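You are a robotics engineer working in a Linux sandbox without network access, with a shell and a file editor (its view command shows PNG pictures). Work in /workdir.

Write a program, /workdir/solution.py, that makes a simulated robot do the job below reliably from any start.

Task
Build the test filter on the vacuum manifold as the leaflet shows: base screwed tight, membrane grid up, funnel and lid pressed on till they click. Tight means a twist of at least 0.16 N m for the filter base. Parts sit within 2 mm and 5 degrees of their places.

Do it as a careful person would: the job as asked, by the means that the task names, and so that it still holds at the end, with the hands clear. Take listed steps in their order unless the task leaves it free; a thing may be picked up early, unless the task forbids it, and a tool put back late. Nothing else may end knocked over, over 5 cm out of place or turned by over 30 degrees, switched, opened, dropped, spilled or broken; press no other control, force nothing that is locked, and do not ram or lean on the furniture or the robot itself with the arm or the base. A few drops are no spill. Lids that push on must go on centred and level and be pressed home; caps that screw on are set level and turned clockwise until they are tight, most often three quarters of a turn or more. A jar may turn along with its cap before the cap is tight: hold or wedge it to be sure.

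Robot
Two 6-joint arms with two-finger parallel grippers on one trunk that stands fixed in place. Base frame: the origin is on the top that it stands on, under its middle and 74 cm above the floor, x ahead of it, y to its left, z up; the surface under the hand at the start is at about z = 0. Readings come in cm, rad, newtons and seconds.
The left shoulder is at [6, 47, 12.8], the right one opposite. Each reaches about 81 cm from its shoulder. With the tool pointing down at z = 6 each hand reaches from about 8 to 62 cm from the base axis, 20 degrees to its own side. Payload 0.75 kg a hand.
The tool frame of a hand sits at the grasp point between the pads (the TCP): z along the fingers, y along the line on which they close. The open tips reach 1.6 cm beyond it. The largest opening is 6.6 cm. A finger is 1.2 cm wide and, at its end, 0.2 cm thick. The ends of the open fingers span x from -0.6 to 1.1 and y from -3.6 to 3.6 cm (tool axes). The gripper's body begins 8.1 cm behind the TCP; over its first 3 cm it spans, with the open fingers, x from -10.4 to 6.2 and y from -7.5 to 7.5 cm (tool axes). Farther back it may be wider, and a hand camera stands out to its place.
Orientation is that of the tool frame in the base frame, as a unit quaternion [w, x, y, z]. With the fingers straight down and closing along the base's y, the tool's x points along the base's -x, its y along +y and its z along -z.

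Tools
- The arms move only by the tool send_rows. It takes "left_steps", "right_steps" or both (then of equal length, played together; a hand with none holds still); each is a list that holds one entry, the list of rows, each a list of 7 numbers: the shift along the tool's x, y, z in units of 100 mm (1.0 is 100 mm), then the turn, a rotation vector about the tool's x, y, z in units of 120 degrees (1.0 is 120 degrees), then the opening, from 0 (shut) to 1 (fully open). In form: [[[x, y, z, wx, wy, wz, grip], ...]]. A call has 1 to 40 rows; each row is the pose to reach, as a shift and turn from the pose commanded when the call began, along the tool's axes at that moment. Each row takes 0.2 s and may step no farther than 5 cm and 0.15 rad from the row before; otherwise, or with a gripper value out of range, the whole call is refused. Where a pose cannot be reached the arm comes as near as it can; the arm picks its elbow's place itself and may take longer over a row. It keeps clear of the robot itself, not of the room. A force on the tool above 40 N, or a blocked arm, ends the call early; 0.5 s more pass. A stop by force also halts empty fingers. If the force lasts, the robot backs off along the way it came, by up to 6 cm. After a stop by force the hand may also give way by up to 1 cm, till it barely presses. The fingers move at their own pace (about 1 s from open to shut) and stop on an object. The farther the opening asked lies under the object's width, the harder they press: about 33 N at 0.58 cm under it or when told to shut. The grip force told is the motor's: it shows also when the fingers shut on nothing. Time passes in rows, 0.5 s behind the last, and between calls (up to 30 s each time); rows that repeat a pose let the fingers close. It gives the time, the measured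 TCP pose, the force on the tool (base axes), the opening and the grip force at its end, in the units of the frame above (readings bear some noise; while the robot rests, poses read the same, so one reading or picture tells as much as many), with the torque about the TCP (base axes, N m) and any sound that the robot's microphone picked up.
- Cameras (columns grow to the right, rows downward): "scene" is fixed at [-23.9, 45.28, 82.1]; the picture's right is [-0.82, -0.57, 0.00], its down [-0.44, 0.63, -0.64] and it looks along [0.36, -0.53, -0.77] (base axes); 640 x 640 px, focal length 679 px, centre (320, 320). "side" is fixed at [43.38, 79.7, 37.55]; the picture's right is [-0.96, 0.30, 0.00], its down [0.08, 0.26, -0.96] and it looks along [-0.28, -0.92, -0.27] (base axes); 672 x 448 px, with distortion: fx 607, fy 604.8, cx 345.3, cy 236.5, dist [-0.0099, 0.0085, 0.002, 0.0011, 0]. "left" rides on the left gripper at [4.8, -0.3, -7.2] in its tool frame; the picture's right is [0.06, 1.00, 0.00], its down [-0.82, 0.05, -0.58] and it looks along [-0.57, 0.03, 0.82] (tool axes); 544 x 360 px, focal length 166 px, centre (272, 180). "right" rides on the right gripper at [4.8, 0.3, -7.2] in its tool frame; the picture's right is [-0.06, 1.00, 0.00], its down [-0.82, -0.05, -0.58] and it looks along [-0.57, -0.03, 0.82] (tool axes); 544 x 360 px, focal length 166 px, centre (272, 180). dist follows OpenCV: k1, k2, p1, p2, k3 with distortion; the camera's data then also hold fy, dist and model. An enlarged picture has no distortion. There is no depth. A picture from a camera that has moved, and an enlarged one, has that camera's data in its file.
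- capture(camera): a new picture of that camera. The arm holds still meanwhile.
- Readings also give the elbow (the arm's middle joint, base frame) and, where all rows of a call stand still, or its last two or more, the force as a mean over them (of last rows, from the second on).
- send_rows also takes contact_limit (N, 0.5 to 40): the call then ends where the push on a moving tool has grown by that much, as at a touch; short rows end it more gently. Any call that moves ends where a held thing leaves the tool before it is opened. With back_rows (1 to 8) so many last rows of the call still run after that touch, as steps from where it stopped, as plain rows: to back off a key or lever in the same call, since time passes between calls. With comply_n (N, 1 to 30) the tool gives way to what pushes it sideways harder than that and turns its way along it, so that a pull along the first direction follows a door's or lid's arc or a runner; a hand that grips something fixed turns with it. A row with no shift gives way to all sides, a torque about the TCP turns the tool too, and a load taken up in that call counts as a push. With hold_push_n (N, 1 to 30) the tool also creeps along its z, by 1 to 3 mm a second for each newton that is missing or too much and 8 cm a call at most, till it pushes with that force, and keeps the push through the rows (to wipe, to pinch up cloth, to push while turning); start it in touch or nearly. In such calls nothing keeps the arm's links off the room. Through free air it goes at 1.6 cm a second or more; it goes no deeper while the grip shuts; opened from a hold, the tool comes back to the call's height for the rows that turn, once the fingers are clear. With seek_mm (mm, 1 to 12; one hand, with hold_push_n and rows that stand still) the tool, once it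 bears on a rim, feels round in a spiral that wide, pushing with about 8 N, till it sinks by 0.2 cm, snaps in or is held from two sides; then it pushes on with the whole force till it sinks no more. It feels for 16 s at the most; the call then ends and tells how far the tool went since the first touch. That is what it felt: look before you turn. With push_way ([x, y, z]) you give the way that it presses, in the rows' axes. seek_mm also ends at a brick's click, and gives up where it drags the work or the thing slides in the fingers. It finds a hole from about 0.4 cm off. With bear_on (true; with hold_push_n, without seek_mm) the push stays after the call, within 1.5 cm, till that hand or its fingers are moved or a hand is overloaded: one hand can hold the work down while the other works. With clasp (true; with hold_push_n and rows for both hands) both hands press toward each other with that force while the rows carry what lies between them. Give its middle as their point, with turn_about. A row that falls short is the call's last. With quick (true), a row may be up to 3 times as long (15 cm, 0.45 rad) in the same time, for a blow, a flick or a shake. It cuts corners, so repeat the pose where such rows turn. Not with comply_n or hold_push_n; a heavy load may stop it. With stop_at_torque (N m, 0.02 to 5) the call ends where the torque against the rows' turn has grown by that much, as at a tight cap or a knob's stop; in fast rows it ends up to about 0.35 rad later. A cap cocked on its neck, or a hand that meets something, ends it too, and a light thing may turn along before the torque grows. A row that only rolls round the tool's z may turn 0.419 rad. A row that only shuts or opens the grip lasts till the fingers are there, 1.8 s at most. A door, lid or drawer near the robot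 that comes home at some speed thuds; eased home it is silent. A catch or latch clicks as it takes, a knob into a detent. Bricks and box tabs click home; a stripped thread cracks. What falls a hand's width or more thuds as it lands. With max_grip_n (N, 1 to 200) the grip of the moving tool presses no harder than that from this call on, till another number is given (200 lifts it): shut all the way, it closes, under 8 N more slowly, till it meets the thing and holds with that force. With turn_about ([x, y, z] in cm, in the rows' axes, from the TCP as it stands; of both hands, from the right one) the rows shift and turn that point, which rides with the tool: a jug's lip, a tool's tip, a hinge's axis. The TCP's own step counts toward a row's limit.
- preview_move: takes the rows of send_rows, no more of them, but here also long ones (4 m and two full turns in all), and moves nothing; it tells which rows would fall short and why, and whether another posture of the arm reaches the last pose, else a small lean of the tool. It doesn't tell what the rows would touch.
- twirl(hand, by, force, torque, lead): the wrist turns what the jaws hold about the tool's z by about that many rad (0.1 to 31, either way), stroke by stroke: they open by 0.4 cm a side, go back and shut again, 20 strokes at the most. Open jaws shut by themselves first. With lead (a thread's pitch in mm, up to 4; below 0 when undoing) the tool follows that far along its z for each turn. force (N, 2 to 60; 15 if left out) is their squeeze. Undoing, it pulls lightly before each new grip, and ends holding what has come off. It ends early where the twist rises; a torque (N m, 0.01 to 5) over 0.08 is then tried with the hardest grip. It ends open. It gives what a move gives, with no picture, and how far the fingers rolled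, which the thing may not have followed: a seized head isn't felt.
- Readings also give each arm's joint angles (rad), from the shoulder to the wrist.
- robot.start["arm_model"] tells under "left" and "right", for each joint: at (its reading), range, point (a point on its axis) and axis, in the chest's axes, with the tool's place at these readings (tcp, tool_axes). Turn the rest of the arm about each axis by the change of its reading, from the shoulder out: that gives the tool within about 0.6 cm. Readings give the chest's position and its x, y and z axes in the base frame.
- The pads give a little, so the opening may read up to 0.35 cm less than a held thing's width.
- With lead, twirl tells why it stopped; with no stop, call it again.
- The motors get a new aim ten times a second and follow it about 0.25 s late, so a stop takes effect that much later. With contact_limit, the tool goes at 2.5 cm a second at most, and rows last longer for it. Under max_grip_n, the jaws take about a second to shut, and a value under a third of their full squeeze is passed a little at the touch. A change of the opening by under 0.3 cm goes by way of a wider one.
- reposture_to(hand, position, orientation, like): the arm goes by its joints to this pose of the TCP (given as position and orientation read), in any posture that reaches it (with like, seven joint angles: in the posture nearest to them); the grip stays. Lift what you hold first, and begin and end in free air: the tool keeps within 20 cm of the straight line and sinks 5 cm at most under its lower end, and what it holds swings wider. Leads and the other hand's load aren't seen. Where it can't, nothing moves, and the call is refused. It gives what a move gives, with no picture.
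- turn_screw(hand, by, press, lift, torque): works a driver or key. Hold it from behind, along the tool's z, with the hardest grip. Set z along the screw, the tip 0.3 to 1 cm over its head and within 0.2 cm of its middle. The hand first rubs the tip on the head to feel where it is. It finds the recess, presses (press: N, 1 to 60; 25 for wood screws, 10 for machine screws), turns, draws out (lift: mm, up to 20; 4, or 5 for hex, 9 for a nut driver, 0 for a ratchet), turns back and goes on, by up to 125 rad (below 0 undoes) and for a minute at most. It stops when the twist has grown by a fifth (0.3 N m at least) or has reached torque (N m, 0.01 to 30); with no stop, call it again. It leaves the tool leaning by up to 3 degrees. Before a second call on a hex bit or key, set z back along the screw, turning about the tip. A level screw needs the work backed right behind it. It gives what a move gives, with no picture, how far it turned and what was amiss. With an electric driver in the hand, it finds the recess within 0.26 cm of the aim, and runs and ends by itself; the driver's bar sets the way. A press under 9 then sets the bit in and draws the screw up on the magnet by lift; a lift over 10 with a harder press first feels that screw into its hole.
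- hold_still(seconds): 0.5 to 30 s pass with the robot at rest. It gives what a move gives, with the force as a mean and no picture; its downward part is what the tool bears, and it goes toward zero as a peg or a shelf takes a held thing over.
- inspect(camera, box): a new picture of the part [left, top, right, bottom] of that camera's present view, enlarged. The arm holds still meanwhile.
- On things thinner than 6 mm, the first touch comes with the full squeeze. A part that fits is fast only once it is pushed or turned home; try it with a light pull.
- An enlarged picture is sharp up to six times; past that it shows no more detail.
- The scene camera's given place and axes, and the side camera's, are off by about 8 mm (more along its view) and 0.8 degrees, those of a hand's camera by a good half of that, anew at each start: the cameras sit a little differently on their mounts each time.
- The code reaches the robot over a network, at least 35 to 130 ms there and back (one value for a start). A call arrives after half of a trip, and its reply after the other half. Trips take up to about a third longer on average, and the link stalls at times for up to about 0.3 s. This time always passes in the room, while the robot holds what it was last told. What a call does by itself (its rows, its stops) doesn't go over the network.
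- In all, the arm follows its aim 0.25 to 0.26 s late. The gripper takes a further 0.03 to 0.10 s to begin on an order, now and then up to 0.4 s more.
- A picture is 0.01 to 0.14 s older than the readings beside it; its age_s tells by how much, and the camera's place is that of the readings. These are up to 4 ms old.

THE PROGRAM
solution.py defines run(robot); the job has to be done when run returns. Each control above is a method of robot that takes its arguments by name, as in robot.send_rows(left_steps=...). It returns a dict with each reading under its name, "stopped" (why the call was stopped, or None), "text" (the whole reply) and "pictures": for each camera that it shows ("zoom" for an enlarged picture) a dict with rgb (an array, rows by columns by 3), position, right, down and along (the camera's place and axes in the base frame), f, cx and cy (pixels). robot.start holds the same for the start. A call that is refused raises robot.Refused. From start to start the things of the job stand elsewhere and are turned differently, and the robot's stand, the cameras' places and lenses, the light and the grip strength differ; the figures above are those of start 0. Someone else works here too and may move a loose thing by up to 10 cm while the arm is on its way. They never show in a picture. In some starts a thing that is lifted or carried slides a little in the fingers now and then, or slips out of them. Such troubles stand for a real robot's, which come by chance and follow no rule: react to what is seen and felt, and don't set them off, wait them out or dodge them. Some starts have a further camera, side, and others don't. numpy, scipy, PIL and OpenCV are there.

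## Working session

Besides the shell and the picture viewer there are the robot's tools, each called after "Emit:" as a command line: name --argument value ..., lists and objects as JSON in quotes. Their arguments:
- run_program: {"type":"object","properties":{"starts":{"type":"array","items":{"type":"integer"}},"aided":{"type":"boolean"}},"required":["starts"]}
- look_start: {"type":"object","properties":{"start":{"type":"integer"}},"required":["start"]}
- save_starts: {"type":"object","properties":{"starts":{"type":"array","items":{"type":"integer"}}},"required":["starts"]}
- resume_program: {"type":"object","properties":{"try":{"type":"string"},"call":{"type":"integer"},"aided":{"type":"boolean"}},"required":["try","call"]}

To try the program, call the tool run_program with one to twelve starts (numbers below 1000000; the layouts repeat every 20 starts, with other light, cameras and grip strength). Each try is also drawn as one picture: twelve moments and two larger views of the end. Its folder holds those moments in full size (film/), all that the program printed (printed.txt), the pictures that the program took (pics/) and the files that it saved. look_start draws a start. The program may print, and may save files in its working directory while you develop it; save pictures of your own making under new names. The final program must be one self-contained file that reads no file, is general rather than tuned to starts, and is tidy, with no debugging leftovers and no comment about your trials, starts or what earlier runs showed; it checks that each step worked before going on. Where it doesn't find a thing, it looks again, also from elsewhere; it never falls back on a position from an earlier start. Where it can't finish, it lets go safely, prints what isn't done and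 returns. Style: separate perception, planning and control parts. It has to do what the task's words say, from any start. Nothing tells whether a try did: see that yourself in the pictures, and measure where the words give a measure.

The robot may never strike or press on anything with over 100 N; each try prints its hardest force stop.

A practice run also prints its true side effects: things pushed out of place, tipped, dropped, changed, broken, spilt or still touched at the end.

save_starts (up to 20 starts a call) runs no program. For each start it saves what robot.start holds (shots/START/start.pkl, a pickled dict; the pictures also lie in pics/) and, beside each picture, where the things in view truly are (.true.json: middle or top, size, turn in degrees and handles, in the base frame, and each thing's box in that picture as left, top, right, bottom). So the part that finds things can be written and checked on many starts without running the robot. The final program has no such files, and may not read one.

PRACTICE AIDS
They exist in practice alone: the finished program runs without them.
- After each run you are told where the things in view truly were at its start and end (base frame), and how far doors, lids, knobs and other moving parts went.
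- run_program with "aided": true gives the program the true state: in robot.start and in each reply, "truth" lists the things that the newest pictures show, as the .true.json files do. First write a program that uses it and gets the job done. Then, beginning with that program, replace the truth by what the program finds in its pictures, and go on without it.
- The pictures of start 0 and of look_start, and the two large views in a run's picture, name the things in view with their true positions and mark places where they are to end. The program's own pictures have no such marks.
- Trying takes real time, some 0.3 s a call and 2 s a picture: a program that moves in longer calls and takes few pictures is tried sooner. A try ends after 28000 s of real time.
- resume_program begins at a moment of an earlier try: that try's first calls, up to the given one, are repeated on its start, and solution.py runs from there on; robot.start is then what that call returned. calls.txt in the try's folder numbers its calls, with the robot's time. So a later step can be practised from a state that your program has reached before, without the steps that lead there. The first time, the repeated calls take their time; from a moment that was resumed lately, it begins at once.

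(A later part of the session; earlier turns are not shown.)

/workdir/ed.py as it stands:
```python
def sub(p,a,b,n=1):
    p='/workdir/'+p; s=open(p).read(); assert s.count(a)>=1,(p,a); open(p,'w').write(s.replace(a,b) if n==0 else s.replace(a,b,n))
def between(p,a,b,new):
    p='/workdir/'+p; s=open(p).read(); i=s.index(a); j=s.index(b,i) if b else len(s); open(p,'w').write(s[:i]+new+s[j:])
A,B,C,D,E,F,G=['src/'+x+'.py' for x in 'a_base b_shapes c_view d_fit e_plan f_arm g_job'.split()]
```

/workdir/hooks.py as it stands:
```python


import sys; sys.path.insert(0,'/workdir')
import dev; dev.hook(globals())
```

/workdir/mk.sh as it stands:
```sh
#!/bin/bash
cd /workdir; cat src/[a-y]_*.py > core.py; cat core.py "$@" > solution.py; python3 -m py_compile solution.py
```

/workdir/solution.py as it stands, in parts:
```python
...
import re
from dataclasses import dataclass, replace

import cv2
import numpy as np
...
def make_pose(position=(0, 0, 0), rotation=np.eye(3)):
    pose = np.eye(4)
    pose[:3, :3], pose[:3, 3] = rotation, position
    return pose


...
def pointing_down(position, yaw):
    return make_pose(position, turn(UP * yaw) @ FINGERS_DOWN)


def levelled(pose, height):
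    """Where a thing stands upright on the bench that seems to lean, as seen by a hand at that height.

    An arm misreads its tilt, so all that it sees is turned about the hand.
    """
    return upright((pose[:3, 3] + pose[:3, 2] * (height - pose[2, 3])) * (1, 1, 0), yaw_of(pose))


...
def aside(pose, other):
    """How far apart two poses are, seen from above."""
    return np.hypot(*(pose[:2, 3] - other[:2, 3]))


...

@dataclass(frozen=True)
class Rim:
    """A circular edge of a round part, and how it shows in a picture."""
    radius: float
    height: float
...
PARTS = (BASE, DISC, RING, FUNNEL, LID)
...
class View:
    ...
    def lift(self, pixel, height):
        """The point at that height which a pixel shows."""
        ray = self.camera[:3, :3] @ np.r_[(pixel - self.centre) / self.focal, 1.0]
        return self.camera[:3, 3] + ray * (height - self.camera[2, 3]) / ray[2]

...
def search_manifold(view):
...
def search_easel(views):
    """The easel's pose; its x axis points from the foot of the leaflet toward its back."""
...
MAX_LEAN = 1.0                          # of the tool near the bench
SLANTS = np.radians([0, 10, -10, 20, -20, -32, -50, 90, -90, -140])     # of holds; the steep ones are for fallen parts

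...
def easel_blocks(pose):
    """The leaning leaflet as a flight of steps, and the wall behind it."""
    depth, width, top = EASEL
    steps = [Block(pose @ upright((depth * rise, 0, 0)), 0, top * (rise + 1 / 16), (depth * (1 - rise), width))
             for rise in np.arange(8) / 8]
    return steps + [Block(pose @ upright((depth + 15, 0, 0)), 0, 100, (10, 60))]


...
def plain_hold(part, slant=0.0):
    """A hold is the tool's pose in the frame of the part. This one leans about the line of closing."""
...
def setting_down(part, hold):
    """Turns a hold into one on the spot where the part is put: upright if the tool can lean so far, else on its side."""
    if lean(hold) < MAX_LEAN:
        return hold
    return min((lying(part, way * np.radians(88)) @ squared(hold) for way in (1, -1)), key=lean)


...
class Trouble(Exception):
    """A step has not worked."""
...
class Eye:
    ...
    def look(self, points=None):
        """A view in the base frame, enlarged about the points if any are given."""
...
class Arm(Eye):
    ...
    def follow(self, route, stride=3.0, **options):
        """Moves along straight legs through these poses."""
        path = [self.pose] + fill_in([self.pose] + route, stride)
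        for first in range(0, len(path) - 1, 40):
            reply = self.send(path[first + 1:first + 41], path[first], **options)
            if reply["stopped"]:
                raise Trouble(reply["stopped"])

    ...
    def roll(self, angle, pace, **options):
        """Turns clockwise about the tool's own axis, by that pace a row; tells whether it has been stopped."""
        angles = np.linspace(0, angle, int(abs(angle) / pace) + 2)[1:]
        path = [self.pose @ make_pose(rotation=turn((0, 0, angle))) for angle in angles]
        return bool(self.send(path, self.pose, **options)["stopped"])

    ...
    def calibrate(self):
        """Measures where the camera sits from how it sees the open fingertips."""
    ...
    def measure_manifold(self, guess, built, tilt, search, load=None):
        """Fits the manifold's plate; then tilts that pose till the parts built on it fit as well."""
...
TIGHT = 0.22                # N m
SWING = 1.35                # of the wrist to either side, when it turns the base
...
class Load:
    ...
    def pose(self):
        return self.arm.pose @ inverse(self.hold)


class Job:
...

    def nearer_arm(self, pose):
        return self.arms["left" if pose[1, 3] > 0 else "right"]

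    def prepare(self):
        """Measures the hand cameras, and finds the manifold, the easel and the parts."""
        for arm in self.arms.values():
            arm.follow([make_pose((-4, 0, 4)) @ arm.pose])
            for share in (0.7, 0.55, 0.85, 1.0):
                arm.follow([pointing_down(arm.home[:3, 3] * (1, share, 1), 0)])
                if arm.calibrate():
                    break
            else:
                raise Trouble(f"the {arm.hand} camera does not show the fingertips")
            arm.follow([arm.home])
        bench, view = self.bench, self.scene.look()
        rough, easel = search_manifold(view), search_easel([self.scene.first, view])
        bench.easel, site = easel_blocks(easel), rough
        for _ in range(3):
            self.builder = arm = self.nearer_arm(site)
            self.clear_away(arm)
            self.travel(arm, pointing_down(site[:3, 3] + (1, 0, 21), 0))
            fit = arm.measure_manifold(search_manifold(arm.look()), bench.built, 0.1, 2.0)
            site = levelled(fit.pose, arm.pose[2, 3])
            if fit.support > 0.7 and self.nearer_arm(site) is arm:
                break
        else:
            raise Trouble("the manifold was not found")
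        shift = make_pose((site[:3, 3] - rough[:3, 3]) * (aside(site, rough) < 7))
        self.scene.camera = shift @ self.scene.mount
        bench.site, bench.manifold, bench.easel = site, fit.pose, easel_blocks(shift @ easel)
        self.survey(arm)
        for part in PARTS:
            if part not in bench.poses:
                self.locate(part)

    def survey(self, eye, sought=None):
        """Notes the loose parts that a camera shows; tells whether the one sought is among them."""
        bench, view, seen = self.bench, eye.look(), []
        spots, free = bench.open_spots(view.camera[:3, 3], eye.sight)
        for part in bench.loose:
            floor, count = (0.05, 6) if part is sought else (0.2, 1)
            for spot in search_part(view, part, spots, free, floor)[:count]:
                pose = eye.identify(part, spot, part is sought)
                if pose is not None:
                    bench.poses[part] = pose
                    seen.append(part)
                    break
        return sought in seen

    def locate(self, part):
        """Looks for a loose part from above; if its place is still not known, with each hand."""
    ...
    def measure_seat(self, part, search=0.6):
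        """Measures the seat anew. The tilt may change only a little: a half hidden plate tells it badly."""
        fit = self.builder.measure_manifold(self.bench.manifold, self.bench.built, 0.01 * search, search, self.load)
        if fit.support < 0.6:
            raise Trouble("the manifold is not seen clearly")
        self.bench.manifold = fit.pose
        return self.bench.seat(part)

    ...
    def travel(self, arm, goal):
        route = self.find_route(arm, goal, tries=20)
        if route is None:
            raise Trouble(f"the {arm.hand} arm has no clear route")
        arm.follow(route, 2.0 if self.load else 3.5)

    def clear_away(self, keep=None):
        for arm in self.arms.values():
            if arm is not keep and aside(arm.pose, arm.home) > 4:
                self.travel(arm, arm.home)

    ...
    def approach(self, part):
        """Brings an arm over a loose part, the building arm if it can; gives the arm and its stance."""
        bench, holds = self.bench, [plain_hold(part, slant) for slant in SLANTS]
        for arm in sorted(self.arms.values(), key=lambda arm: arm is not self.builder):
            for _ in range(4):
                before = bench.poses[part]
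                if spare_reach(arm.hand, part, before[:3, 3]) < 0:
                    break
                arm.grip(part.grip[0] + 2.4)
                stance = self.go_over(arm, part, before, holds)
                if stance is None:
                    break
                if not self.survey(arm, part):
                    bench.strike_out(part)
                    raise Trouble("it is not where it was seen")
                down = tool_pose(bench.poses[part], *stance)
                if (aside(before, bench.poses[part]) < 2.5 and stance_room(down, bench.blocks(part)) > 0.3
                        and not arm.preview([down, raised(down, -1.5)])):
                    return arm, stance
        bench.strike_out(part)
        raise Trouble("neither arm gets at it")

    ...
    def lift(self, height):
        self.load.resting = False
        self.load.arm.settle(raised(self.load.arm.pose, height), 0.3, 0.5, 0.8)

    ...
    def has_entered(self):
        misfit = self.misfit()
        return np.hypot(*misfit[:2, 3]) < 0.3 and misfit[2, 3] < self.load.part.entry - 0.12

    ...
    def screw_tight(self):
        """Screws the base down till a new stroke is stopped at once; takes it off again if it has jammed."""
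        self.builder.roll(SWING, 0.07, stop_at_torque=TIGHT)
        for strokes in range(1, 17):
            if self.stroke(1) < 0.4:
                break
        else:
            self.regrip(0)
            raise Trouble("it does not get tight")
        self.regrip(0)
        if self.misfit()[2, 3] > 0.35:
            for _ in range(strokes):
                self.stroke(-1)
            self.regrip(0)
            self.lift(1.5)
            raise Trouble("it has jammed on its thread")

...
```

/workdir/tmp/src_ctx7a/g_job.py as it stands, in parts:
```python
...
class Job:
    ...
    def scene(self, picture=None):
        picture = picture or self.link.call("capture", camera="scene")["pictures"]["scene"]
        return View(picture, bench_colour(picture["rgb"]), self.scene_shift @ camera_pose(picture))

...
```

```bash
cd /workdir; grep -a "SITE\|manifold_prepare" runs/034_start150/log.txt; awk -F'[][]' '$2>=120 && $2<=158' runs/034_start150/log.txt | cut -c1-175; W=150 ./lg runs/034_start149 'over |seen' | grep -av STOP | sed -n '/support disc/,/membrane/p'
```

```text
[15]    f003_manifold_prepare sup 1.00 n 85 pos [18.81 -5.81 -0.16] d [-0.19 -0.21 -0.16] tilt [-2.4 -0.9] 
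[59] SITE [18.48 -4.92] [18.81 -5.81] shift [0. 0.]
[120]    f058_base_measure_hold sup 0.92 n 121 pos [18.42 -5.16 13.22] d [-0.    0.01 -0.02] tilt [-0.2 -0.6] T[17.8, -5.0] z13.2 tilt1 yaw-61.0
[120]    hold [ 0.24 -0.01  2.65] [ 0.  -0.1] 5.51
[121]    f059_manifold_measure_seat sup 0.98 n 86 pos [18.94 -5.26 -0.08] d [-0.   -0.01  0.  ] tilt [-2.4 -1.4] 
[122]       . r 1 [18.74, -5.03, 15.45] [-4.0, -13.0, -4.0] [0.25, 0.02, 0.01] 5.51
[123]       . r 1 [18.86, -4.63, 15.38] [-4.1, -12.6, -4.9] [0.21, -0.02, 0.0] 5.51
[124]       . r 1 [18.82, -4.54, 15.17] [-1.5, -6.7, 0.1] [-0.21, 0.07, -0.01] 5.51
[125]       . r 1 [18.95, -4.28, 15.0] [1.4, 2.2, 3.8] [-0.19, 0.1, -0.04] 5.51
[126]       . r 1 [18.89, -4.41, 14.79] [0.2, 3.0, 2.7] [0.12, -0.05, 0.02] 5.51
[127]       . r 1 [18.83, -4.6, 14.4] [1.9, 3.1, 3.6] [-0.23, 0.06, 0.03] 5.51
[128]       . r 1 [18.8, -4.57, 13.97] [1.6, 1.8, 4.4] [-0.2, 0.06, 0.02] 5.51
[129]       . r 1 [18.77, -4.57, 13.46] [1.2, 2.3, 4.0] [-0.16, 0.05, 0.05] 5.51
[130]       . r 1 [18.74, -4.61, 12.98] [0.6, 2.4, 4.1] [-0.23, 0.05, 0.03] 5.51
[131]       . r 1 [18.77, -4.55, 12.49] [-0.4, 1.9, 4.3] [-0.2, 0.11, -0.03] 5.51
[131]    settle 10 err mm [-0.4  0.1 -0.3] deg 0.2
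[132]    f060_base_measure_hold sup 0.90 n 118 pos [18.62 -4.67  9.87] d [0.04 0.01 0.03] tilt [-2.5 -1.4] T[18.0, -4.5] z9.8 tilt2 yaw-61.0
[132]    hold [ 0.25 -0.01  2.64] [ 0.  -0.1] 5.51
[133]    f061_manifold_measure_seat sup 0.97 n 84 pos [18.85 -5.18 -0.09] d [-0.09  0.08 -0.01] tilt [-2.4 -1.4] 
[134]       . r 1 [18.8, -4.67, 12.0] [1.4, 2.6, 3.7] [-0.19, 0.13, -0.02] 5.51
[135]       . r 1 [18.79, -4.63, 11.82] [1.0, 2.8, 4.6] [-0.23, 0.12, 0.0] 5.51
[135]    settle 2 err mm [-0.   0.   0.8] deg 0.1
[136]    f062_base_measure_hold sup 0.91 n 119 pos [18.61 -4.75  9.2 ] d [0.   0.01 0.02] tilt [-2.5 -1.5] T[18.0, -4.6] z9.1 tilt2 yaw-61.0
[136]    hold [ 0.24 -0.    2.65] [ 0.  -0.2] 5.51
[137]    f063_manifold_measure_seat sup 0.99 n 84 pos [18.82 -5.16 -0.09] d [-0.03  0.02  0.  ] tilt [-2.4 -1.4] 
[138]       . r 1 [18.78, -4.63, 11.6] [1.5, 3.6, 3.9] [-0.18, 0.12, -0.04] 5.51
[139]       . r 1 [18.76, -4.63, 11.39] [1.1, 2.8, 3.6] [-0.18, 0.13, 0.01] 5.47
[140]       . r 1 [18.76, -4.66, 11.32] [1.0, 2.0, 6.7] [-0.19, 0.13, -0.01] 5.47
[141]       . r 1 [18.77, -4.79, 11.19] [1.7, 1.4, 9.7] [-0.37, 0.21, -0.01] 5.47
[142]       . r 1 [18.77, -4.8, 11.17] [1.0, -0.2, 12.4] [-0.5, 0.2, 0.02] 5.47
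[143]       . r 1 [18.77, -4.81, 11.15] [-0.3, -6.4, 11.9] [-0.46, 0.21, 0.01] 5.47
[144]       . r 1 [18.77, -4.82, 11.14] [-2.2, -11.2, 11.4] [-0.42, 0.17, 0.03] 5.47
[145]       . r 1 [18.79, -4.8, 11.15] [-4.1, -17.4, 11.9] [-0.5, 0.05, 0.01] 5.47
[146]       . r 1 [18.79, -4.79, 11.14] [-4.7, -21.0, 13.2] [-0.42, 0.09, 0.01] 5.47
[147]       . r 1 [18.8, -4.79, 11.14] [-5.8, -27.2, 13.2] [-0.28, 0.05, 0.08] 5.47
[148]       . r 1 [18.8, -4.79, 11.13] [-6.6, -27.3, 13.7] [-0.29, 0.05, 0.14] 5.47
[149]       . r 1 [18.81, -4.78, 11.13] [-5.2, -22.2, 19.9] [-1.01, 0.24, 0.13] 5.47
[149]    settle 12 err mm [ 0.3 -1.2  0.8] deg 0.4
[150] CALL  {'hold_push_n': 3}   [18.83, -4.74, 11.13] [-3.9, -21.1, 12.0] [-0.68, 0.13, 0.09] 5.47
[151]    f064_base_measure_hold sup 0.91 n 119 pos [18.64 -4.91  8.54] d [-0.01 -0.02  0.06] tilt [-3.3 -1.2] T[18.1, -4.7] z8.3 tilt3 yaw-62.0
[151]    hold [ 0.25 -0.03  2.63] [-0.1  0.2] 5.47
[152]    f065_manifold_measure_seat sup 1.00 n 84 pos [18.79 -5.15 -0.08] d [-0.03  0.01  0.01] tilt [-2.4 -1.4] 
[152] misfit [-0.12 -0.06  1.12] [ 0.9 -0.3] T[18.1, -4.7] z8.4 tilt3 yaw-62.0
[153] CALL  {'stop_at_torque': 0.22}   [18.76, -3.99, 11.15] [-1.2, -8.6, 6.7] [-0.24, 0.24, -0.01] 5.48
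[153] stroke
[153] regrip
[154]       . r 3 [18.75, -3.95, 10.61] [-1.2, -6.5, 0.4] [-0.23, 0.04, -0.03] 6.58
[155]    f066_base_track sup 0.07 n 10 pos [19.5  -4.53  8.05] d [ 0.77 -0.71  0.08] tilt [-1.9 -1.1] T[26.0, -7.5] z0.0 tilt0 yaw62.0
[155] !!! regrip it is not seen clearly
[155] recover
[156]       . r 3 [18.74, -3.94, 10.58] [-0.5, -3.5, 0.6] [-0.11, 0.04, -0.02] 0.0
[157]       . r 3 [18.74, -3.94, 10.56] [-1.1, -4.2, 0.7] [-0.14, 0.01, -0.01] 6.58
[158]       . r 1 [18.69, -4.11, 10.61] [-2.8, -10.8, -3.4] [0.21, -0.1, 0.01] 6.58
[251] ===== support disc T[9.4, -5.5] z0.0 tilt0 yaw-36.0
[258] seen scene True 7 {'ring': [9.9, -16.2], 'lid': [9.7, 6.2], 'funnel': [15.7, 30.7], 'disc': [9.2, -4.6]}
[262] over right [ 9.18 -4.63 -0.11] yaw 191 lean 10 3 calls
[267] seen right True 5 {'ring': [10.3, -15.6], 'lid': [9.3, 6.7], 'funnel': [15.7, 30.7], 'disc': [9.2, -4.1]}
[282] over right [ 9.19 -4.12 -0.16] yaw 86 lean 50 13 calls
[285] seen right True 3 {'ring': [10.3, -15.6], 'lid': [9.3, 6.7], 'funnel': [15.7, 30.7], 'disc': [8.5, -4.2]}
[335] put_down
[374] over right [ 25. -22.   0.] yaw 83 lean 48 39 calls
[400] seen scene True 9 {'ring': [10.1, -16.6], 'lid': [9.7, 6.2], 'funnel': [15.7, 30.7], 'disc': [25.5, -20.7]}
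[403] over right [ 25.52 -20.67  -0.06] yaw 53 lean 0 2 calls
[407] seen right True 4 {'ring': [10.7, -16.9], 'lid': [9.7, 6.2], 'funnel': [15.7, 30.7], 'disc': [26.6, -21.0]}
[464] PLACED [-0.06 -0.02  0.04] [0.2 0.7] snaps 0 T[18.1, -5.0] z10.7 tilt0 yaw-97.0
[464] ===== membrane ring T[10.2, -17.2] z0.0 tilt0 yaw62.0
```

View /workdir/runs/034_start150/film.png

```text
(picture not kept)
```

```bash
cd /workdir; for r in runs/034_start* runs/033_start* runs/030_start1[0-3]* runs/029*; do echo $(grep -a "manifold_prepare" $r/log.txt | tail -1 | sed 's/.* n \([0-9]*\).*tilt/\1/') after $(grep -a -B2 "PLACED" $r/log.txt | grep -a manifold | head -1 | sed 's/.* n \([0-9]*\).*tilt/\1/') $(grep -a SITE $r/log.txt | sed 's/.*shift/shift/') ${r:5}; done | sort -n | head -24; grep -a -h "^\[[0-9]*\] over" runs/03[034]*/log.txt | awk '{for(i=1;i<=NF;i++) if($i=="lean") print $(i+1)}' | sort -n | uniq -c
```

```text
after 029_start111
85 [-2.4 -0.9] after 104 [-1.9 -1.7] shift [0. 0.] 034_start150
99 [-1.5 1.8] after 97 [-1.1 1.8] shift [-3.97 -1.12] 033_start145
123 [-0.9 -2.3] after 99 [-1. -2.2] shift [4.65 3.06] 033_start128
128 [-0.9 -2.3] after shift [4.65 3.07] 030_start128
129 [-1.8 -1.3] after 104 [-1.6 -1.5] shift [ 0.59 -0.13] 034_start146
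132 [-1.5 -1.6] after 97 [-1.1 -1.7] shift [0.28 2.11] 030_start126
140 [-1.3 -3.3] after 101 [-1.2 -3.3] shift [1.82 0.45] 034_start154
140 [-1.9 4.2] after 94 [-1.9 4.2] shift [0.34 1.43] 033_start137
140 [3.1 1.2] after 102 [3.5 1. ] shift [-2.91 1.21] 029_start115
141 [ 0.7 -2.2] after 96 [ 0.9 -2.4] shift [0.16 2.94] 030_start109
141 [ 0.7 -2.3] after 100 [ 1. -2.4] shift [0.15 2.94] 029_start109
142 [2.2 2. ] after 102 [2. 2.5] shift [ 4.53 -5.27] 034_start152
143 [ 2.7 -1.7] after 104 [ 2.6 -1.7] shift [2.07 1.93] 034_start139
143 [-0.5 -0.4] after 102 [-0.7 0.2] shift [ 0.46 -0.82] 034_start147
143 [-1.1 -2.6] after 100 [-0.6 -2.7] shift [-0.13 -0.44] 030_start134
143 [-1.5 3.6] after 98 [-1.4 3.8] shift [-0.75 -3.27] 034_start157
144 [ 1.1 -1.8] after 100 [ 1.1 -1.9] shift [0.59 0.82] 034_start153
144 [-0.8 -1.9] after 101 [-0.5 -2. ] shift [-1.31 -1.34] 030_start130
144 [-1.7 4.3] after 94 [-1.5 4.3] shift [-1.02 1.22] 029_start117
144 [1.1 2. ] after 92 [1.1 2.1] shift [-0.15 -0.92] 029_start112
145 [-0.4 2. ] after 96 [-0.2 1.9] shift [-0.34 -0.52] 033_start138
146 [ 1. -0.8] after 97 [ 1.2 -1. ] shift [ 0.25 -1.35] 030_start124
146 [ 2.7 -1.7] after 106 [ 2.7 -1.9] shift [2.11 1.92] 033_start139
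    327 0
     24 1
      1 2
      3 9
     15 10
      1 11
      1 19
      4 20
      1 21
      1 48
      1 50
```

```bash
cd /workdir; python3 - <<'E'
from ed import *
between(G,'    def prepare(self):','    def survey(','''    def prepare(self):
        """Measures the hand cameras, and finds the manifold, the easel and the parts."""
        for arm in self.arms.values():
            arm.follow([make_pose((-4, 0, 4)) @ arm.pose])
            for share in (0.7, 0.55, 0.85, 1.0):
                arm.follow([pointing_down(arm.home[:3, 3] * (1, share, 1), 0)])
                if arm.calibrate():
                    break
            else:
                raise Trouble(f"the {arm.hand} camera does not show the fingertips")
            arm.follow([arm.home])
        bench, view = self.bench, self.scene.look()
        rough, easel = search_manifold(view), search_easel([self.scene.first, view])
        bench.easel = easel_blocks(easel)
        self.find_manifold(rough)
        # The hand measures better than the far camera, whose error is taken to be the same all over the bench.
        shift = make_pose((bench.site[:3, 3] - rough[:3, 3]) * (aside(bench.site, rough) < 12))
        self.scene.camera, bench.easel = shift @ self.scene.mount, easel_blocks(shift @ easel)
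        self.survey(self.builder)
        for part in PARTS:
            if part not in bench.poses:
                self.locate(part)

    def find_manifold(self, site):
        """Measures the manifold from right above it, with the arm that is to build on it."""
        for _ in range(4):
            self.builder = arm = self.arms["left" if site[1, 3] > 0 else "right"]
            self.clear_away(arm)
            self.travel(arm, pointing_down(site[:3, 3] + (1, 0, 21), 0))
            fit = arm.measure_manifold(search_manifold(arm.look()), [], 0.1, 2.0)
            expected, site = site, levelled(fit.pose, arm.pose[2, 3])
            if fit.support > 0.7 and aside(site, expected) < 3:
                self.bench.site, self.bench.manifold = site, fit.pose
                return
        raise Trouble("the manifold was not found")

''')
between(G,'    def nearer_arm(','    def prepare(','')
between(G,'''        """Measures the seat anew.''','''        if fit.support < 0.6:''','''        """Measures the seat anew. A plate that is half hidden by the load tells little of its tilt."""
        tilt = 0.01 * search if self.load else 0.04
        fit = self.builder.measure_manifold(self.bench.manifold, self.bench.built, tilt, search, self.load)
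''')
sub(G,'''        bench, holds = self.bench, [plain_hold(part, slant) for slant in SLANTS]
        for arm in sorted(self.arms.values(), key=lambda arm: arm is not self.builder):
''','''        bench, arms = self.bench, sorted(self.arms.values(), key=lambda arm: arm is not self.builder)
        for slants, arm in product(SLANTS, arms):
            holds = [plain_hold(part, np.radians(slant)) for slant in slants]
''')
sub(A,'from dataclasses import dataclass, replace\n','from dataclasses import dataclass, replace\nfrom itertools import product\n')
between(E,'SLANTS = ','\n\n\n@dataclass','SLANTS = ((0, 10, -10, 20, -20, -32), (-50, 90, -90, -140))     # of holds, in degrees: gentle, and for fallen parts')
sub(E,'"""Turns a hold into one on the spot where the part is put: upright if the tool can lean so far, else on its side."""','"""The hold, seen from the spot where the part is put: upright if the tool can lean so far, else on its side."""')
sub(G,'''        self.builder.roll(SWING, 0.07, stop_at_torque=TIGHT)
''','''        self.builder.roll(SWING, 0.07, stop_at_torque=TIGHT)
        if not self.has_entered():
            self.lift(1.5)
            raise Trouble("it has slid off its thread")
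''')
E
awk 'length>120{print FILENAME":"FNR": "length}' src/*.py; ./mk.sh hooks.py;  (cd /tmp/sm && python3 -c "import runpy; runpy.run_path('/workdir/solution.py')"); for r in runs/034_start1[45]*; do echo $r $(grep -a -c "^\[[0-9]*\] regrip" $r/log.txt) $(grep -a -c "base_track" $r/log.txt) $(grep -a -c "torque grew" $r/log.txt); done; awk -F'[][]' '$2>=118 && $2<=200' runs/034_start146/log.txt | cut -c1-75,140-250 | sed -n '/misfit/,/PLACED/p' | head -70
```

```text
runs/034_start146 9 22 2
runs/034_start147 9 26 2
runs/034_start148 9 22 2
runs/034_start149 9 26 2
runs/034_start150 10 36 2
runs/034_start151 10 30 2
runs/034_start152 10 24 2
runs/034_start153 9 24 1
runs/034_start154 10 24 2
runs/034_start155 9 22 2
runs/034_start157 9 22 2
```

```bash
cd /workdir; ls; cat mk.sh; wc -l src/*.py solution.py; ls runs | tail -15
```

```text
__pycache__
build.sh
bundle.py
core.py
dev.py
ed.py
exp1.py
exp2.py
exp3.py
exp4.py
exp5.py
exp6.py
exp7.py
exp8.py
exp9.py
hooks.py
hough.py
lg
lib.py
log.txt
mk.sh
mont.py
pics
runs
shots
solution.py
src
start0
t_any.py
t_axis.py
t_bias.py
t_cal.py
t_circ.py
t_coarse.py
t_col.py
t_easel.py
t_easel2.py
t_err.py
t_eval.py
t_fall.py
t_fing.py
t_jnt.py
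t_lay.py
t_nip.py
t_parts.py
t_pic.py
t_plate.py
t_plot.py
t_relay.py
t_relay2.py
t_rims.py
t_search.py
t_stack.py
t_stack2.py
t_stack3.py
t_stack4.py
t_truth.py
tmp
#!/bin/bash
cd /workdir; cat src/[a-y]_*.py > core.py; cat core.py "$@" > solution.py; python3 -m py_compile solution.py
   100 src/a_base.py
    73 src/b_shapes.py
   183 src/c_view.py
   252 src/d_fit.py
   243 src/e_plan.py
   219 src/f_arm.py
   486 src/g_job.py
  1560 solution.py
  3116 total
033_start143
033_start144
033_start145
034_start139
034_start146
034_start147
034_start148
034_start149
034_start150
034_start151
034_start152
034_start153
034_start154
034_start155
034_start157
```

```bash
cd /workdir; cat src/g_job.py
```

```text
# ======================================================================================
# Control: the job
# ======================================================================================

LOOKOUTS = (((22, 32), 45), ((24, 20), -140), ((20, 12), 100), ((26, 26), -40))    # place and roll (degrees)
TIGHT = 0.22                # N m
SWING = 1.35                # of the wrist to either side, when it turns the base
PUSHES = (4, 7, 10, 13, 16, 20, 25)
PUSHED_IN = (BASE, FUNNEL)  # the other parts sink into their seats by themselves
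ATTEMPTS = 9


@dataclass
class Load:
    arm: Arm
    part: Part
    hold: np.ndarray
    resting: bool = True        # it would stay where it is if the fingers opened

    @property
    def pose(self):
        return self.arm.pose @ inverse(self.hold)


class Job:
    def __init__(self, robot):
        self.link = Link(robot)
        self.arms = {hand: Arm(self.link, hand) for hand in FEET}
        self.scene = Eye(self.link, "scene")
        self.builder = None                 # the arm nearer to the manifold
        self.bench = Bench()
        self.load = None

    # ---- finding things ---------------------------------------------------------------

    def prepare(self):
        """Measures the hand cameras, and finds the manifold, the easel and the parts."""
        for arm in self.arms.values():
            arm.follow([make_pose((-4, 0, 4)) @ arm.pose])
            for share in (0.7, 0.55, 0.85, 1.0):
                arm.follow([pointing_down(arm.home[:3, 3] * (1, share, 1), 0)])
                if arm.calibrate():
                    break
            else:
                raise Trouble(f"the {arm.hand} camera does not show the fingertips")
            arm.follow([arm.home])
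        bench, view = self.bench, self.scene.look()
        rough, easel = search_manifold(view), search_easel([self.scene.first, view])
        bench.easel = easel_blocks(easel)
        self.find_manifold(rough)
        # The hand measures better than the far camera, whose error is taken to be the same all over the bench.
        shift = make_pose((bench.site[:3, 3] - rough[:3, 3]) * (aside(bench.site, rough) < 12))
        self.scene.camera, bench.easel = shift @ self.scene.mount, easel_blocks(shift @ easel)
        self.survey(self.builder)
        for part in PARTS:
            if part not in bench.poses:
                self.locate(part)

    def find_manifold(self, site):
        """Measures the manifold from right above it, with the arm that is to build on it."""
        for _ in range(4):
            self.builder = arm = self.arms["left" if site[1, 3] > 0 else "right"]
            self.clear_away(arm)
            self.travel(arm, pointing_down(site[:3, 3] + (1, 0, 21), 0))
            fit = arm.measure_manifold(search_manifold(arm.look()), [], 0.1, 2.0)
            expected, site = site, levelled(fit.pose, arm.pose[2, 3])
            if fit.support > 0.7 and aside(site, expected) < 3:
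                self.bench.site, self.bench.manifold = site, fit.pose
                return
        raise Trouble("the manifold was not found")

    def survey(self, eye, sought=None):
        """Notes the loose parts that a camera shows; tells whether the one sought is among them."""
        bench, view, seen = self.bench, eye.look(), []
        spots, free = bench.open_spots(view.camera[:3, 3], eye.sight)
        for part in bench.loose:
            floor, count = (0.05, 6) if part is sought else (0.2, 1)
            for spot in search_part(view, part, spots, free, floor)[:count]:
                pose = eye.identify(part, spot, part is sought)
                if pose is not None:
                    bench.poses[part] = pose
                    seen.append(part)
                    break
        return sought in seen

    def locate(self, part):
        """Looks for a loose part from above; if its place is still not known, with each hand."""
        bench = self.bench
        self.survey(self.scene, part)
        if part not in bench.poses:
            self.clear_away()
            self.survey(self.scene, part)
        for (x, y), roll in LOOKOUTS:
            for hand, side in (("left", 1), ("right", -1)):
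                if part not in bench.poses:
                    arm, place = self.arms[hand], np.array([x, side * y, 22.0])
                    self.clear_away(arm)
                    self.travel(arm, pointing_down(place, bearing(hand, place) - side * np.radians(roll)))
                    self.survey(arm, part)
        return part in bench.poses

    def measure_seat(self, part, search=0.6):
        """Measures the seat anew. A plate that is half hidden by the load tells little of its tilt."""
        tilt = 0.01 * search if self.load else 0.04
        fit = self.builder.measure_manifold(self.bench.manifold, self.bench.built, tilt, search, self.load)
        if fit.support < 0.6:
            raise Trouble("the manifold is not seen clearly")
        self.bench.manifold = fit.pose
        return self.bench.seat(part)

    def measure_hold(self):
        """Measures how the carried part lies in the fingers now."""
        load = self.load
        fit = load.arm.measure_part(load.part, load.pose, 0.3, 0.03, 0.6)
        if fit.support < 0.4 or load.arm.width < load.part.grip[0] - 0.8:
            raise Trouble("it is not in the fingers as it was")
        load.hold = inverse(fit.pose) @ load.arm.pose
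        return load.hold

    def find_on_stack(self, part):
        """The part's pose, if it lies on or about its seat."""
        arm = self.builder
        lookout = tool_pose(self.bench.seat(part), 0, raised(plain_hold(part), part.height - part.grip[1] + 2))
        if aside(arm.pose, lookout) > 1.5:
            self.clear_away(arm)
            self.travel(arm, lookout)
        elif abs(yaw_of(arm.pose)) > 0.1:
            arm.follow([halfway(arm.hand, arm.pose, lookout, lookout[:3, 3]), lookout])
        seat = self.measure_seat(part, 1.2)
        for search in (1.2, 3.0):
            fit = arm.measure_part(part, seat, 0.7, 0.1, search)
            if fit.support > 0.5:
                return fit.pose
        return None

    # ---- moving about -----------------------------------------------------------------

    def find_route(self, arm, goal, onward=(), tries=8):
        points, lowest = gripper_points(arm.width), FUNNEL.height + TIP + 2
        if self.load and self.load.arm is arm:
            points = np.vstack([points, apply(inverse(self.load.hold), part_body(self.load.part)[::3])])
            if all(part in self.bench.poses for part in self.bench.loose):
                lowest = points[:, 2].max() + 3
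        for route in route_choices(arm.hand, arm.pose, goal, self.bench.blocks(), points, lowest)[:tries]:
            objection = arm.preview(route + list(onward))
            if not objection:
                return route
            if onward and "no clear posture" in objection:
                break
        return None

    def travel(self, arm, goal):
        route = self.find_route(arm, goal, tries=20)
        if route is None:
            raise Trouble(f"the {arm.hand} arm has no clear route")
        arm.follow(route, 2.0 if self.load else 3.5)

    def clear_away(self, keep=None):
        for arm in self.arms.values():
            if arm is not keep and aside(arm.pose, arm.home) > 4:
                self.travel(arm, arm.home)

    def go_over(self, arm, part, pose, holds):
        """Brings the tool over a pose of a part, where it can come down with one of the holds; gives the stance."""
        self.clear_away(arm)
        # A part that is laid on its side goes across the arm: the wrist then reaches it from both ends.
        roll = 1.4 if self.load and lean(self.load.hold) > MAX_LEAN else 0.0
        for stance in stance_choices(arm.hand, pose, holds, self.bench.blocks(part), self.bench.tried, roll):
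            down = tool_pose(pose, *stance)
            height = 3 if self.load else reach_down(part, pose, down) + 6
            above = raised(down, min(height, headroom(arm.hand, down) + 1))
            route = self.find_route(arm, above, [down, raised(down, -1.5)])
            if route:
                arm.follow(route, 2.0 if self.load else 3.5)
                return stance
        return None

    # ---- picking up and putting down --------------------------------------------------

    def grasp(self, arm, part, pose, yaw, hold):
        """Comes down round a part that is in view, and grips it."""
        def aim():
            nonlocal pose
            pose = arm.track(part, pose)
            return tool_pose(pose, yaw, hold)

        goal = tool_pose(pose, yaw, hold)
        clear = reach_down(part, pose, goal)
        if arm.pose[2, 3] - goal[2, 3] > clear + 3:
            arm.follow([over(goal, arm.pose, clear + 2)], 0.7)
        arm.guide(aim, (clear + 0.7, clear - 1.3, 0.0) if clear > 2 else (clear + 0.7, 0.0), 0.08)
        arm.grip(0)
        if abs(arm.width - part.grip[0] + 0.15) > 0.4:
            raise Trouble("the fingers have missed it")
        self.load = Load(arm, part, inverse(pose) @ arm.pose)

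    def approach(self, part):
        """Brings an arm over a loose part, the building arm if it can; gives the arm and its stance."""
        bench, arms = self.bench, sorted(self.arms.values(), key=lambda arm: arm is not self.builder)
        for slants, arm in product(SLANTS, arms):
            holds = [plain_hold(part, np.radians(slant)) for slant in slants]
            for _ in range(4):
                before = bench.poses[part]
                if spare_reach(arm.hand, part, before[:3, 3]) < 0:
                    break
                arm.grip(part.grip[0] + 2.4)
                stance = self.go_over(arm, part, before, holds)
                if stance is None:
                    break
                if not self.survey(arm, part):
                    bench.strike_out(part)
                    raise Trouble("it is not where it was seen")
                down = tool_pose(bench.poses[part], *stance)
                if (aside(before, bench.poses[part]) < 2.5 and stance_room(down, bench.blocks(part)) > 0.3
                        and not arm.preview([down, raised(down, -1.5)])):
                    return arm, stance
        bench.strike_out(part)
        raise Trouble("neither arm gets at it")

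    def pick_up(self, part):
        bench = self.bench
        if not self.locate(part):
            bench.misses = []
            bench.loose.remove(part)
            raise Trouble("it was not found on the bench")
        arm, stance = self.approach(part)
        bench.tried.append(tool_pose(bench.poses[part], *stance))
        self.grasp(arm, part, bench.poses[part], *stance)
        bench.loose.remove(part)
        del bench.poses[part]
        bench.misses, bench.tried = [], []
        self.lift(2)
        self.measure_hold()

    def lift(self, height):
        self.load.resting = False
        self.load.arm.settle(raised(self.load.arm.pose, height), 0.3, 0.5, 0.8)

    def release(self):
        """Opens the fingers and draws them straight up, clear of the part."""
        load, arm, self.load = self.load, self.load.arm, None
        clear = reach_down(load.part, load.pose, arm.pose) + 1.5
        arm.grip(load.part.grip[0] + 2.4)
        arm.settle(raised(arm.pose, clear), 0.2, 0.6)

    def put_down(self):
        """Stands the carried part on a free spot that the building arm reaches."""
        arm, part, bench = self.load.arm, self.load.part, self.bench
        spots = free_spots(part, {arm.hand, self.builder.hand}, bench.blocks())
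        spots.sort(key=lambda spot: sum(np.linalg.norm(spot - stop) < 2.5 for stop in bench.stops))
        for spot in spots[:40:4]:
            stance = self.go_over(arm, part, upright(spot), [setting_down(part, self.load.hold)])
            if stance:
                break
        else:
            raise Trouble("there is no room to put it down")
        down = tool_pose(upright(spot), *stance)
        bench.stops.append(spot)
        arm.settle(raised(down, 1.2), 0.3, 0.3, 0.8)
        arm.settle(raised(down, -1.5), 0.3, 0.1, 0.3, 1.1)
        if arm.pose[2, 3] - down[2, 3] > 1.5:
            self.lift(2)
            raise Trouble("something is in the way")
        bench.loose.append(part)
        bench.poses[part] = self.load.pose
        self.release()

    def let_go(self):
        if self.load and self.load.resting:
            self.release()
        elif self.load:
            self.put_down()

    # ---- building ---------------------------------------------------------------------

    def take(self, part):
        """Gets a good hold on the part with the building arm, wherever it is."""
        if not self.load and part not in self.bench.loose:
            pose = self.find_on_stack(part)
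            if pose is None:
                self.bench.loose.append(part)
            else:
                return self.grasp(self.builder, part, pose, 0, plain_hold(part))
        for _ in range(4):
            if not self.load:
                self.pick_up(part)
            if self.load.arm is self.builder and lean(self.load.hold) < 0.07:
                return
            self.put_down()
        raise Trouble("the building arm gets no level hold on it")

    def misfit(self):
        """The carried part's pose, as seen from its seat."""
        self.measure_hold()
        return inverse(self.measure_seat(self.load.part)) @ self.load.pose

    def has_entered(self):
        misfit = self.misfit()
        return np.hypot(*misfit[:2, 3]) < 0.3 and misfit[2, 3] < self.load.part.entry - 0.12

    def set_on(self):
        """Lowers the carried part, centred and level, into its seat."""
        load, arm, part = self.load, self.load.arm, self.load.part

        def aim():
            # Low over the base, the disc's mirroring side cannot be told from the recess.
            if part is not DISC or load.pose[2, 3] > self.bench.seat(part)[2, 3] + 1.0:
                self.measure_hold()
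            return tool_pose(self.measure_seat(part) @ make_pose(UP * part.entry), 0, load.hold)

        if aside(load.pose, self.bench.seat(part)) > 1.5:
            self.lift(0)
            self.clear_away(arm)
            self.travel(arm, tool_pose(self.bench.seat(part) @ make_pose(UP * (part.entry + 3)), 0, load.hold))
            self.measure_seat(part, 2.0)
        elif part in PUSHED_IN and self.has_entered():
            return
        else:
            self.lift(1.5)
        goal = arm.guide(aim, (1.0, 0.25), 0.05)
        arm.settle(raised(goal, -part.lead), 0.13 if part in PUSHED_IN else 0.08, 0.12, 0.2, 0.9)
        if part in PUSHED_IN:
            arm.push(3)
            if not self.has_entered():
                arm.push(4, seek_mm=3)
                if not self.has_entered():
                    raise Trouble("it has not entered its seat")
        elif aside(arm.pose, aim()) > 0.25:
            raise Trouble("it has strayed from its seat")
        load.resting = True

    def regrip(self, yaw):
        """Takes a new grip on the base at this heading. The open fingers pass round it with little to spare."""
        arm = self.builder
        arm.grip(OPENING)
        for _ in range(5):
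            pose = make_pose(arm.track(BASE, self.load.pose)[:3, 3], self.bench.manifold[:3, :3])
            arm.settle(tool_pose(pose, yaw_of(arm.pose), plain_hold(BASE)), 0.12, 0.3)
            if abs(yaw_of(arm.pose) - yaw) < 0.25:
                break
            arm.roll(yaw_of(arm.pose) - yaw, 0.2, stop_at_torque=TIGHT)
        arm.grip(0)
        if arm.width < BASE.grip[0] - 0.8:
            raise Trouble("it is not in the fingers as it was")

    def stroke(self, way):
        """Turns the base clockwise (1) or back (-1) with a new grip; tells how far it has gone."""
        arm = self.builder
        self.regrip(way * SWING)
        start = yaw_of(arm.pose)
        arm.roll(2 * way * SWING, 0.07, stop_at_torque=TIGHT if way > 0 else 3 * TIGHT)
        return abs(yaw_of(arm.pose) - start)

    def screw_tight(self):
        """Screws the base down till a new stroke is stopped at once; takes it off again if it has jammed."""
        self.builder.roll(SWING, 0.07, stop_at_torque=TIGHT)
        if not self.has_entered():
            self.lift(1.5)
            raise Trouble("it has slid off its thread")
        for strokes in range(1, 17):
            if self.stroke(1) < 0.4:
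                break
        else:
            self.regrip(0)
            raise Trouble("it does not get tight")
        self.regrip(0)
        if self.misfit()[2, 3] > 0.35:
            for _ in range(strokes):
                self.stroke(-1)
            self.regrip(0)
            self.lift(1.5)
            raise Trouble("it has jammed on its thread")

    def press_funnel(self, snaps):
        """Presses the gripped funnel harder and harder, till so many snap fits are fast."""
        for force in PUSHES:
            if self.link.snaps < snaps:
                self.builder.push(force)

    def press_lid(self):
        """Presses on the lid's knob with the shut fingers, till it clicks."""
        arm, pose, clicks = self.builder, self.check_place(LID, 0.45), self.link.clicks
        arm.grip(0)
        arm.settle(tool_pose(pose, 0, pointing_down((0.1, 0, LID.height + TIP + 0.8), 0)), 0.1, 0.25)
        swung = 0.0
        while self.link.clicks == clicks and arm.force[2] < 25 and swung < 0.2:
            arm.swing(0.014)
            swung += 0.014
        arm.swing(-swung - 0.08)
        arm.grip(OPENING)

    def refasten_funnel(self):
        """Grips the funnel under the lid and presses it home again."""
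        arm, pose = self.builder, self.check_place(LID, 0.45)
        yaw, snaps = bearing(arm.hand, pose[:3, 3]), self.link.snaps
        arm.grip(OPENING)
        arm.follow([pointing_down(arm.pose[:3, 3], yaw)])
        self.grasp(arm, CAPPED, arm.measure_part(LID, pose, 0.7, 0.1, 1.2).pose, yaw, plain_hold(CAPPED))
        self.press_funnel(snaps + 1)
        self.release()

    def close_lid(self, lid):
        """Presses the lid on. That may tear the funnel loose, which is heard as a pop."""
        self.let_go()
        for press in (self.press_lid, self.refasten_funnel):
            if self.link.snaps < 2:
                press()
        self.check_place(lid)
        if self.link.snaps < 2:
            raise Trouble("it has not clicked")

    def check_place(self, part, proud=0.2):
        """Looks that the part sits centred and level, and at most so far proud of its seat; gives its pose."""
        pose = self.find_on_stack(part)
        if pose is None:
            raise Trouble("it is not on its seat")
        misfit = inverse(self.bench.seat(part)) @ pose
        if np.hypot(*misfit[:2, 3]) > 0.22 or not -0.3 < misfit[2, 3] < proud or tilt_of(misfit) > 0.085:
            raise Trouble("it does not sit right")
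        return pose

    def install(self, part):
        self.take(part)
        self.set_on()
        if part is BASE:
            self.screw_tight()
        elif part is FUNNEL:
            self.press_funnel(1)
        self.release()
        self.check_place(part, 0.45 if part is LID else 0.2)
        if part is FUNNEL and self.link.snaps < 1:
            raise Trouble("it has not clicked")

    def recover(self, part):
        """After a step has failed: notes a lost part, and draws empty fingers back from the bench."""
        if self.load:
            arm = self.load.arm
            arm.grip(0)
            if arm.width > part.grip[0] - 0.8:
                return
            self.load = None
            if aside(arm.pose, self.bench.manifold) > 6:
                self.bench.loose.append(part)
        for arm in self.arms.values():
            if arm.opening < 0.5 or arm.pose[2, 3] < 12:
                arm.grip(OPENING)
                arm.settle(raised(arm.pose, 3), 0.3, 0.6)
                arm.follow([raised(arm.pose, 3)])
                self.survey(arm, part)

    def persist(self, step, part):
        """Tries a step till it has worked; every third time it begins with empty hands."""
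        for attempt in range(ATTEMPTS):
            try:
                if attempt % 3 == 0:
                    self.let_go()
                return step(part)
            except Trouble as trouble:
                print(f"{part.name}: {trouble}")
                self.recover(part)
        raise Trouble(f"the {part.name} could not be fitted")

    def build(self):
        self.prepare()
        for part in PARTS:
            self.persist(self.install, part)
            if part is LID:
                self.persist(self.close_lid, part)
            self.bench.built.append(part)
            self.bench.stops = []

    def finish(self):
        """Lets go of what is carried, and parks both arms."""
        self.let_go()
        self.clear_away()


def run(robot):
    job = Job(robot)
    for stage in (job.build, job.finish):
        try:
            stage()
        except Trouble as trouble:
            print(f"Stopped: {trouble}.")
    missing = [part.name for part in PARTS if part not in job.bench.built]
    print(f"Not done: {', '.join(missing)}." if missing else "The filter is built.")
```

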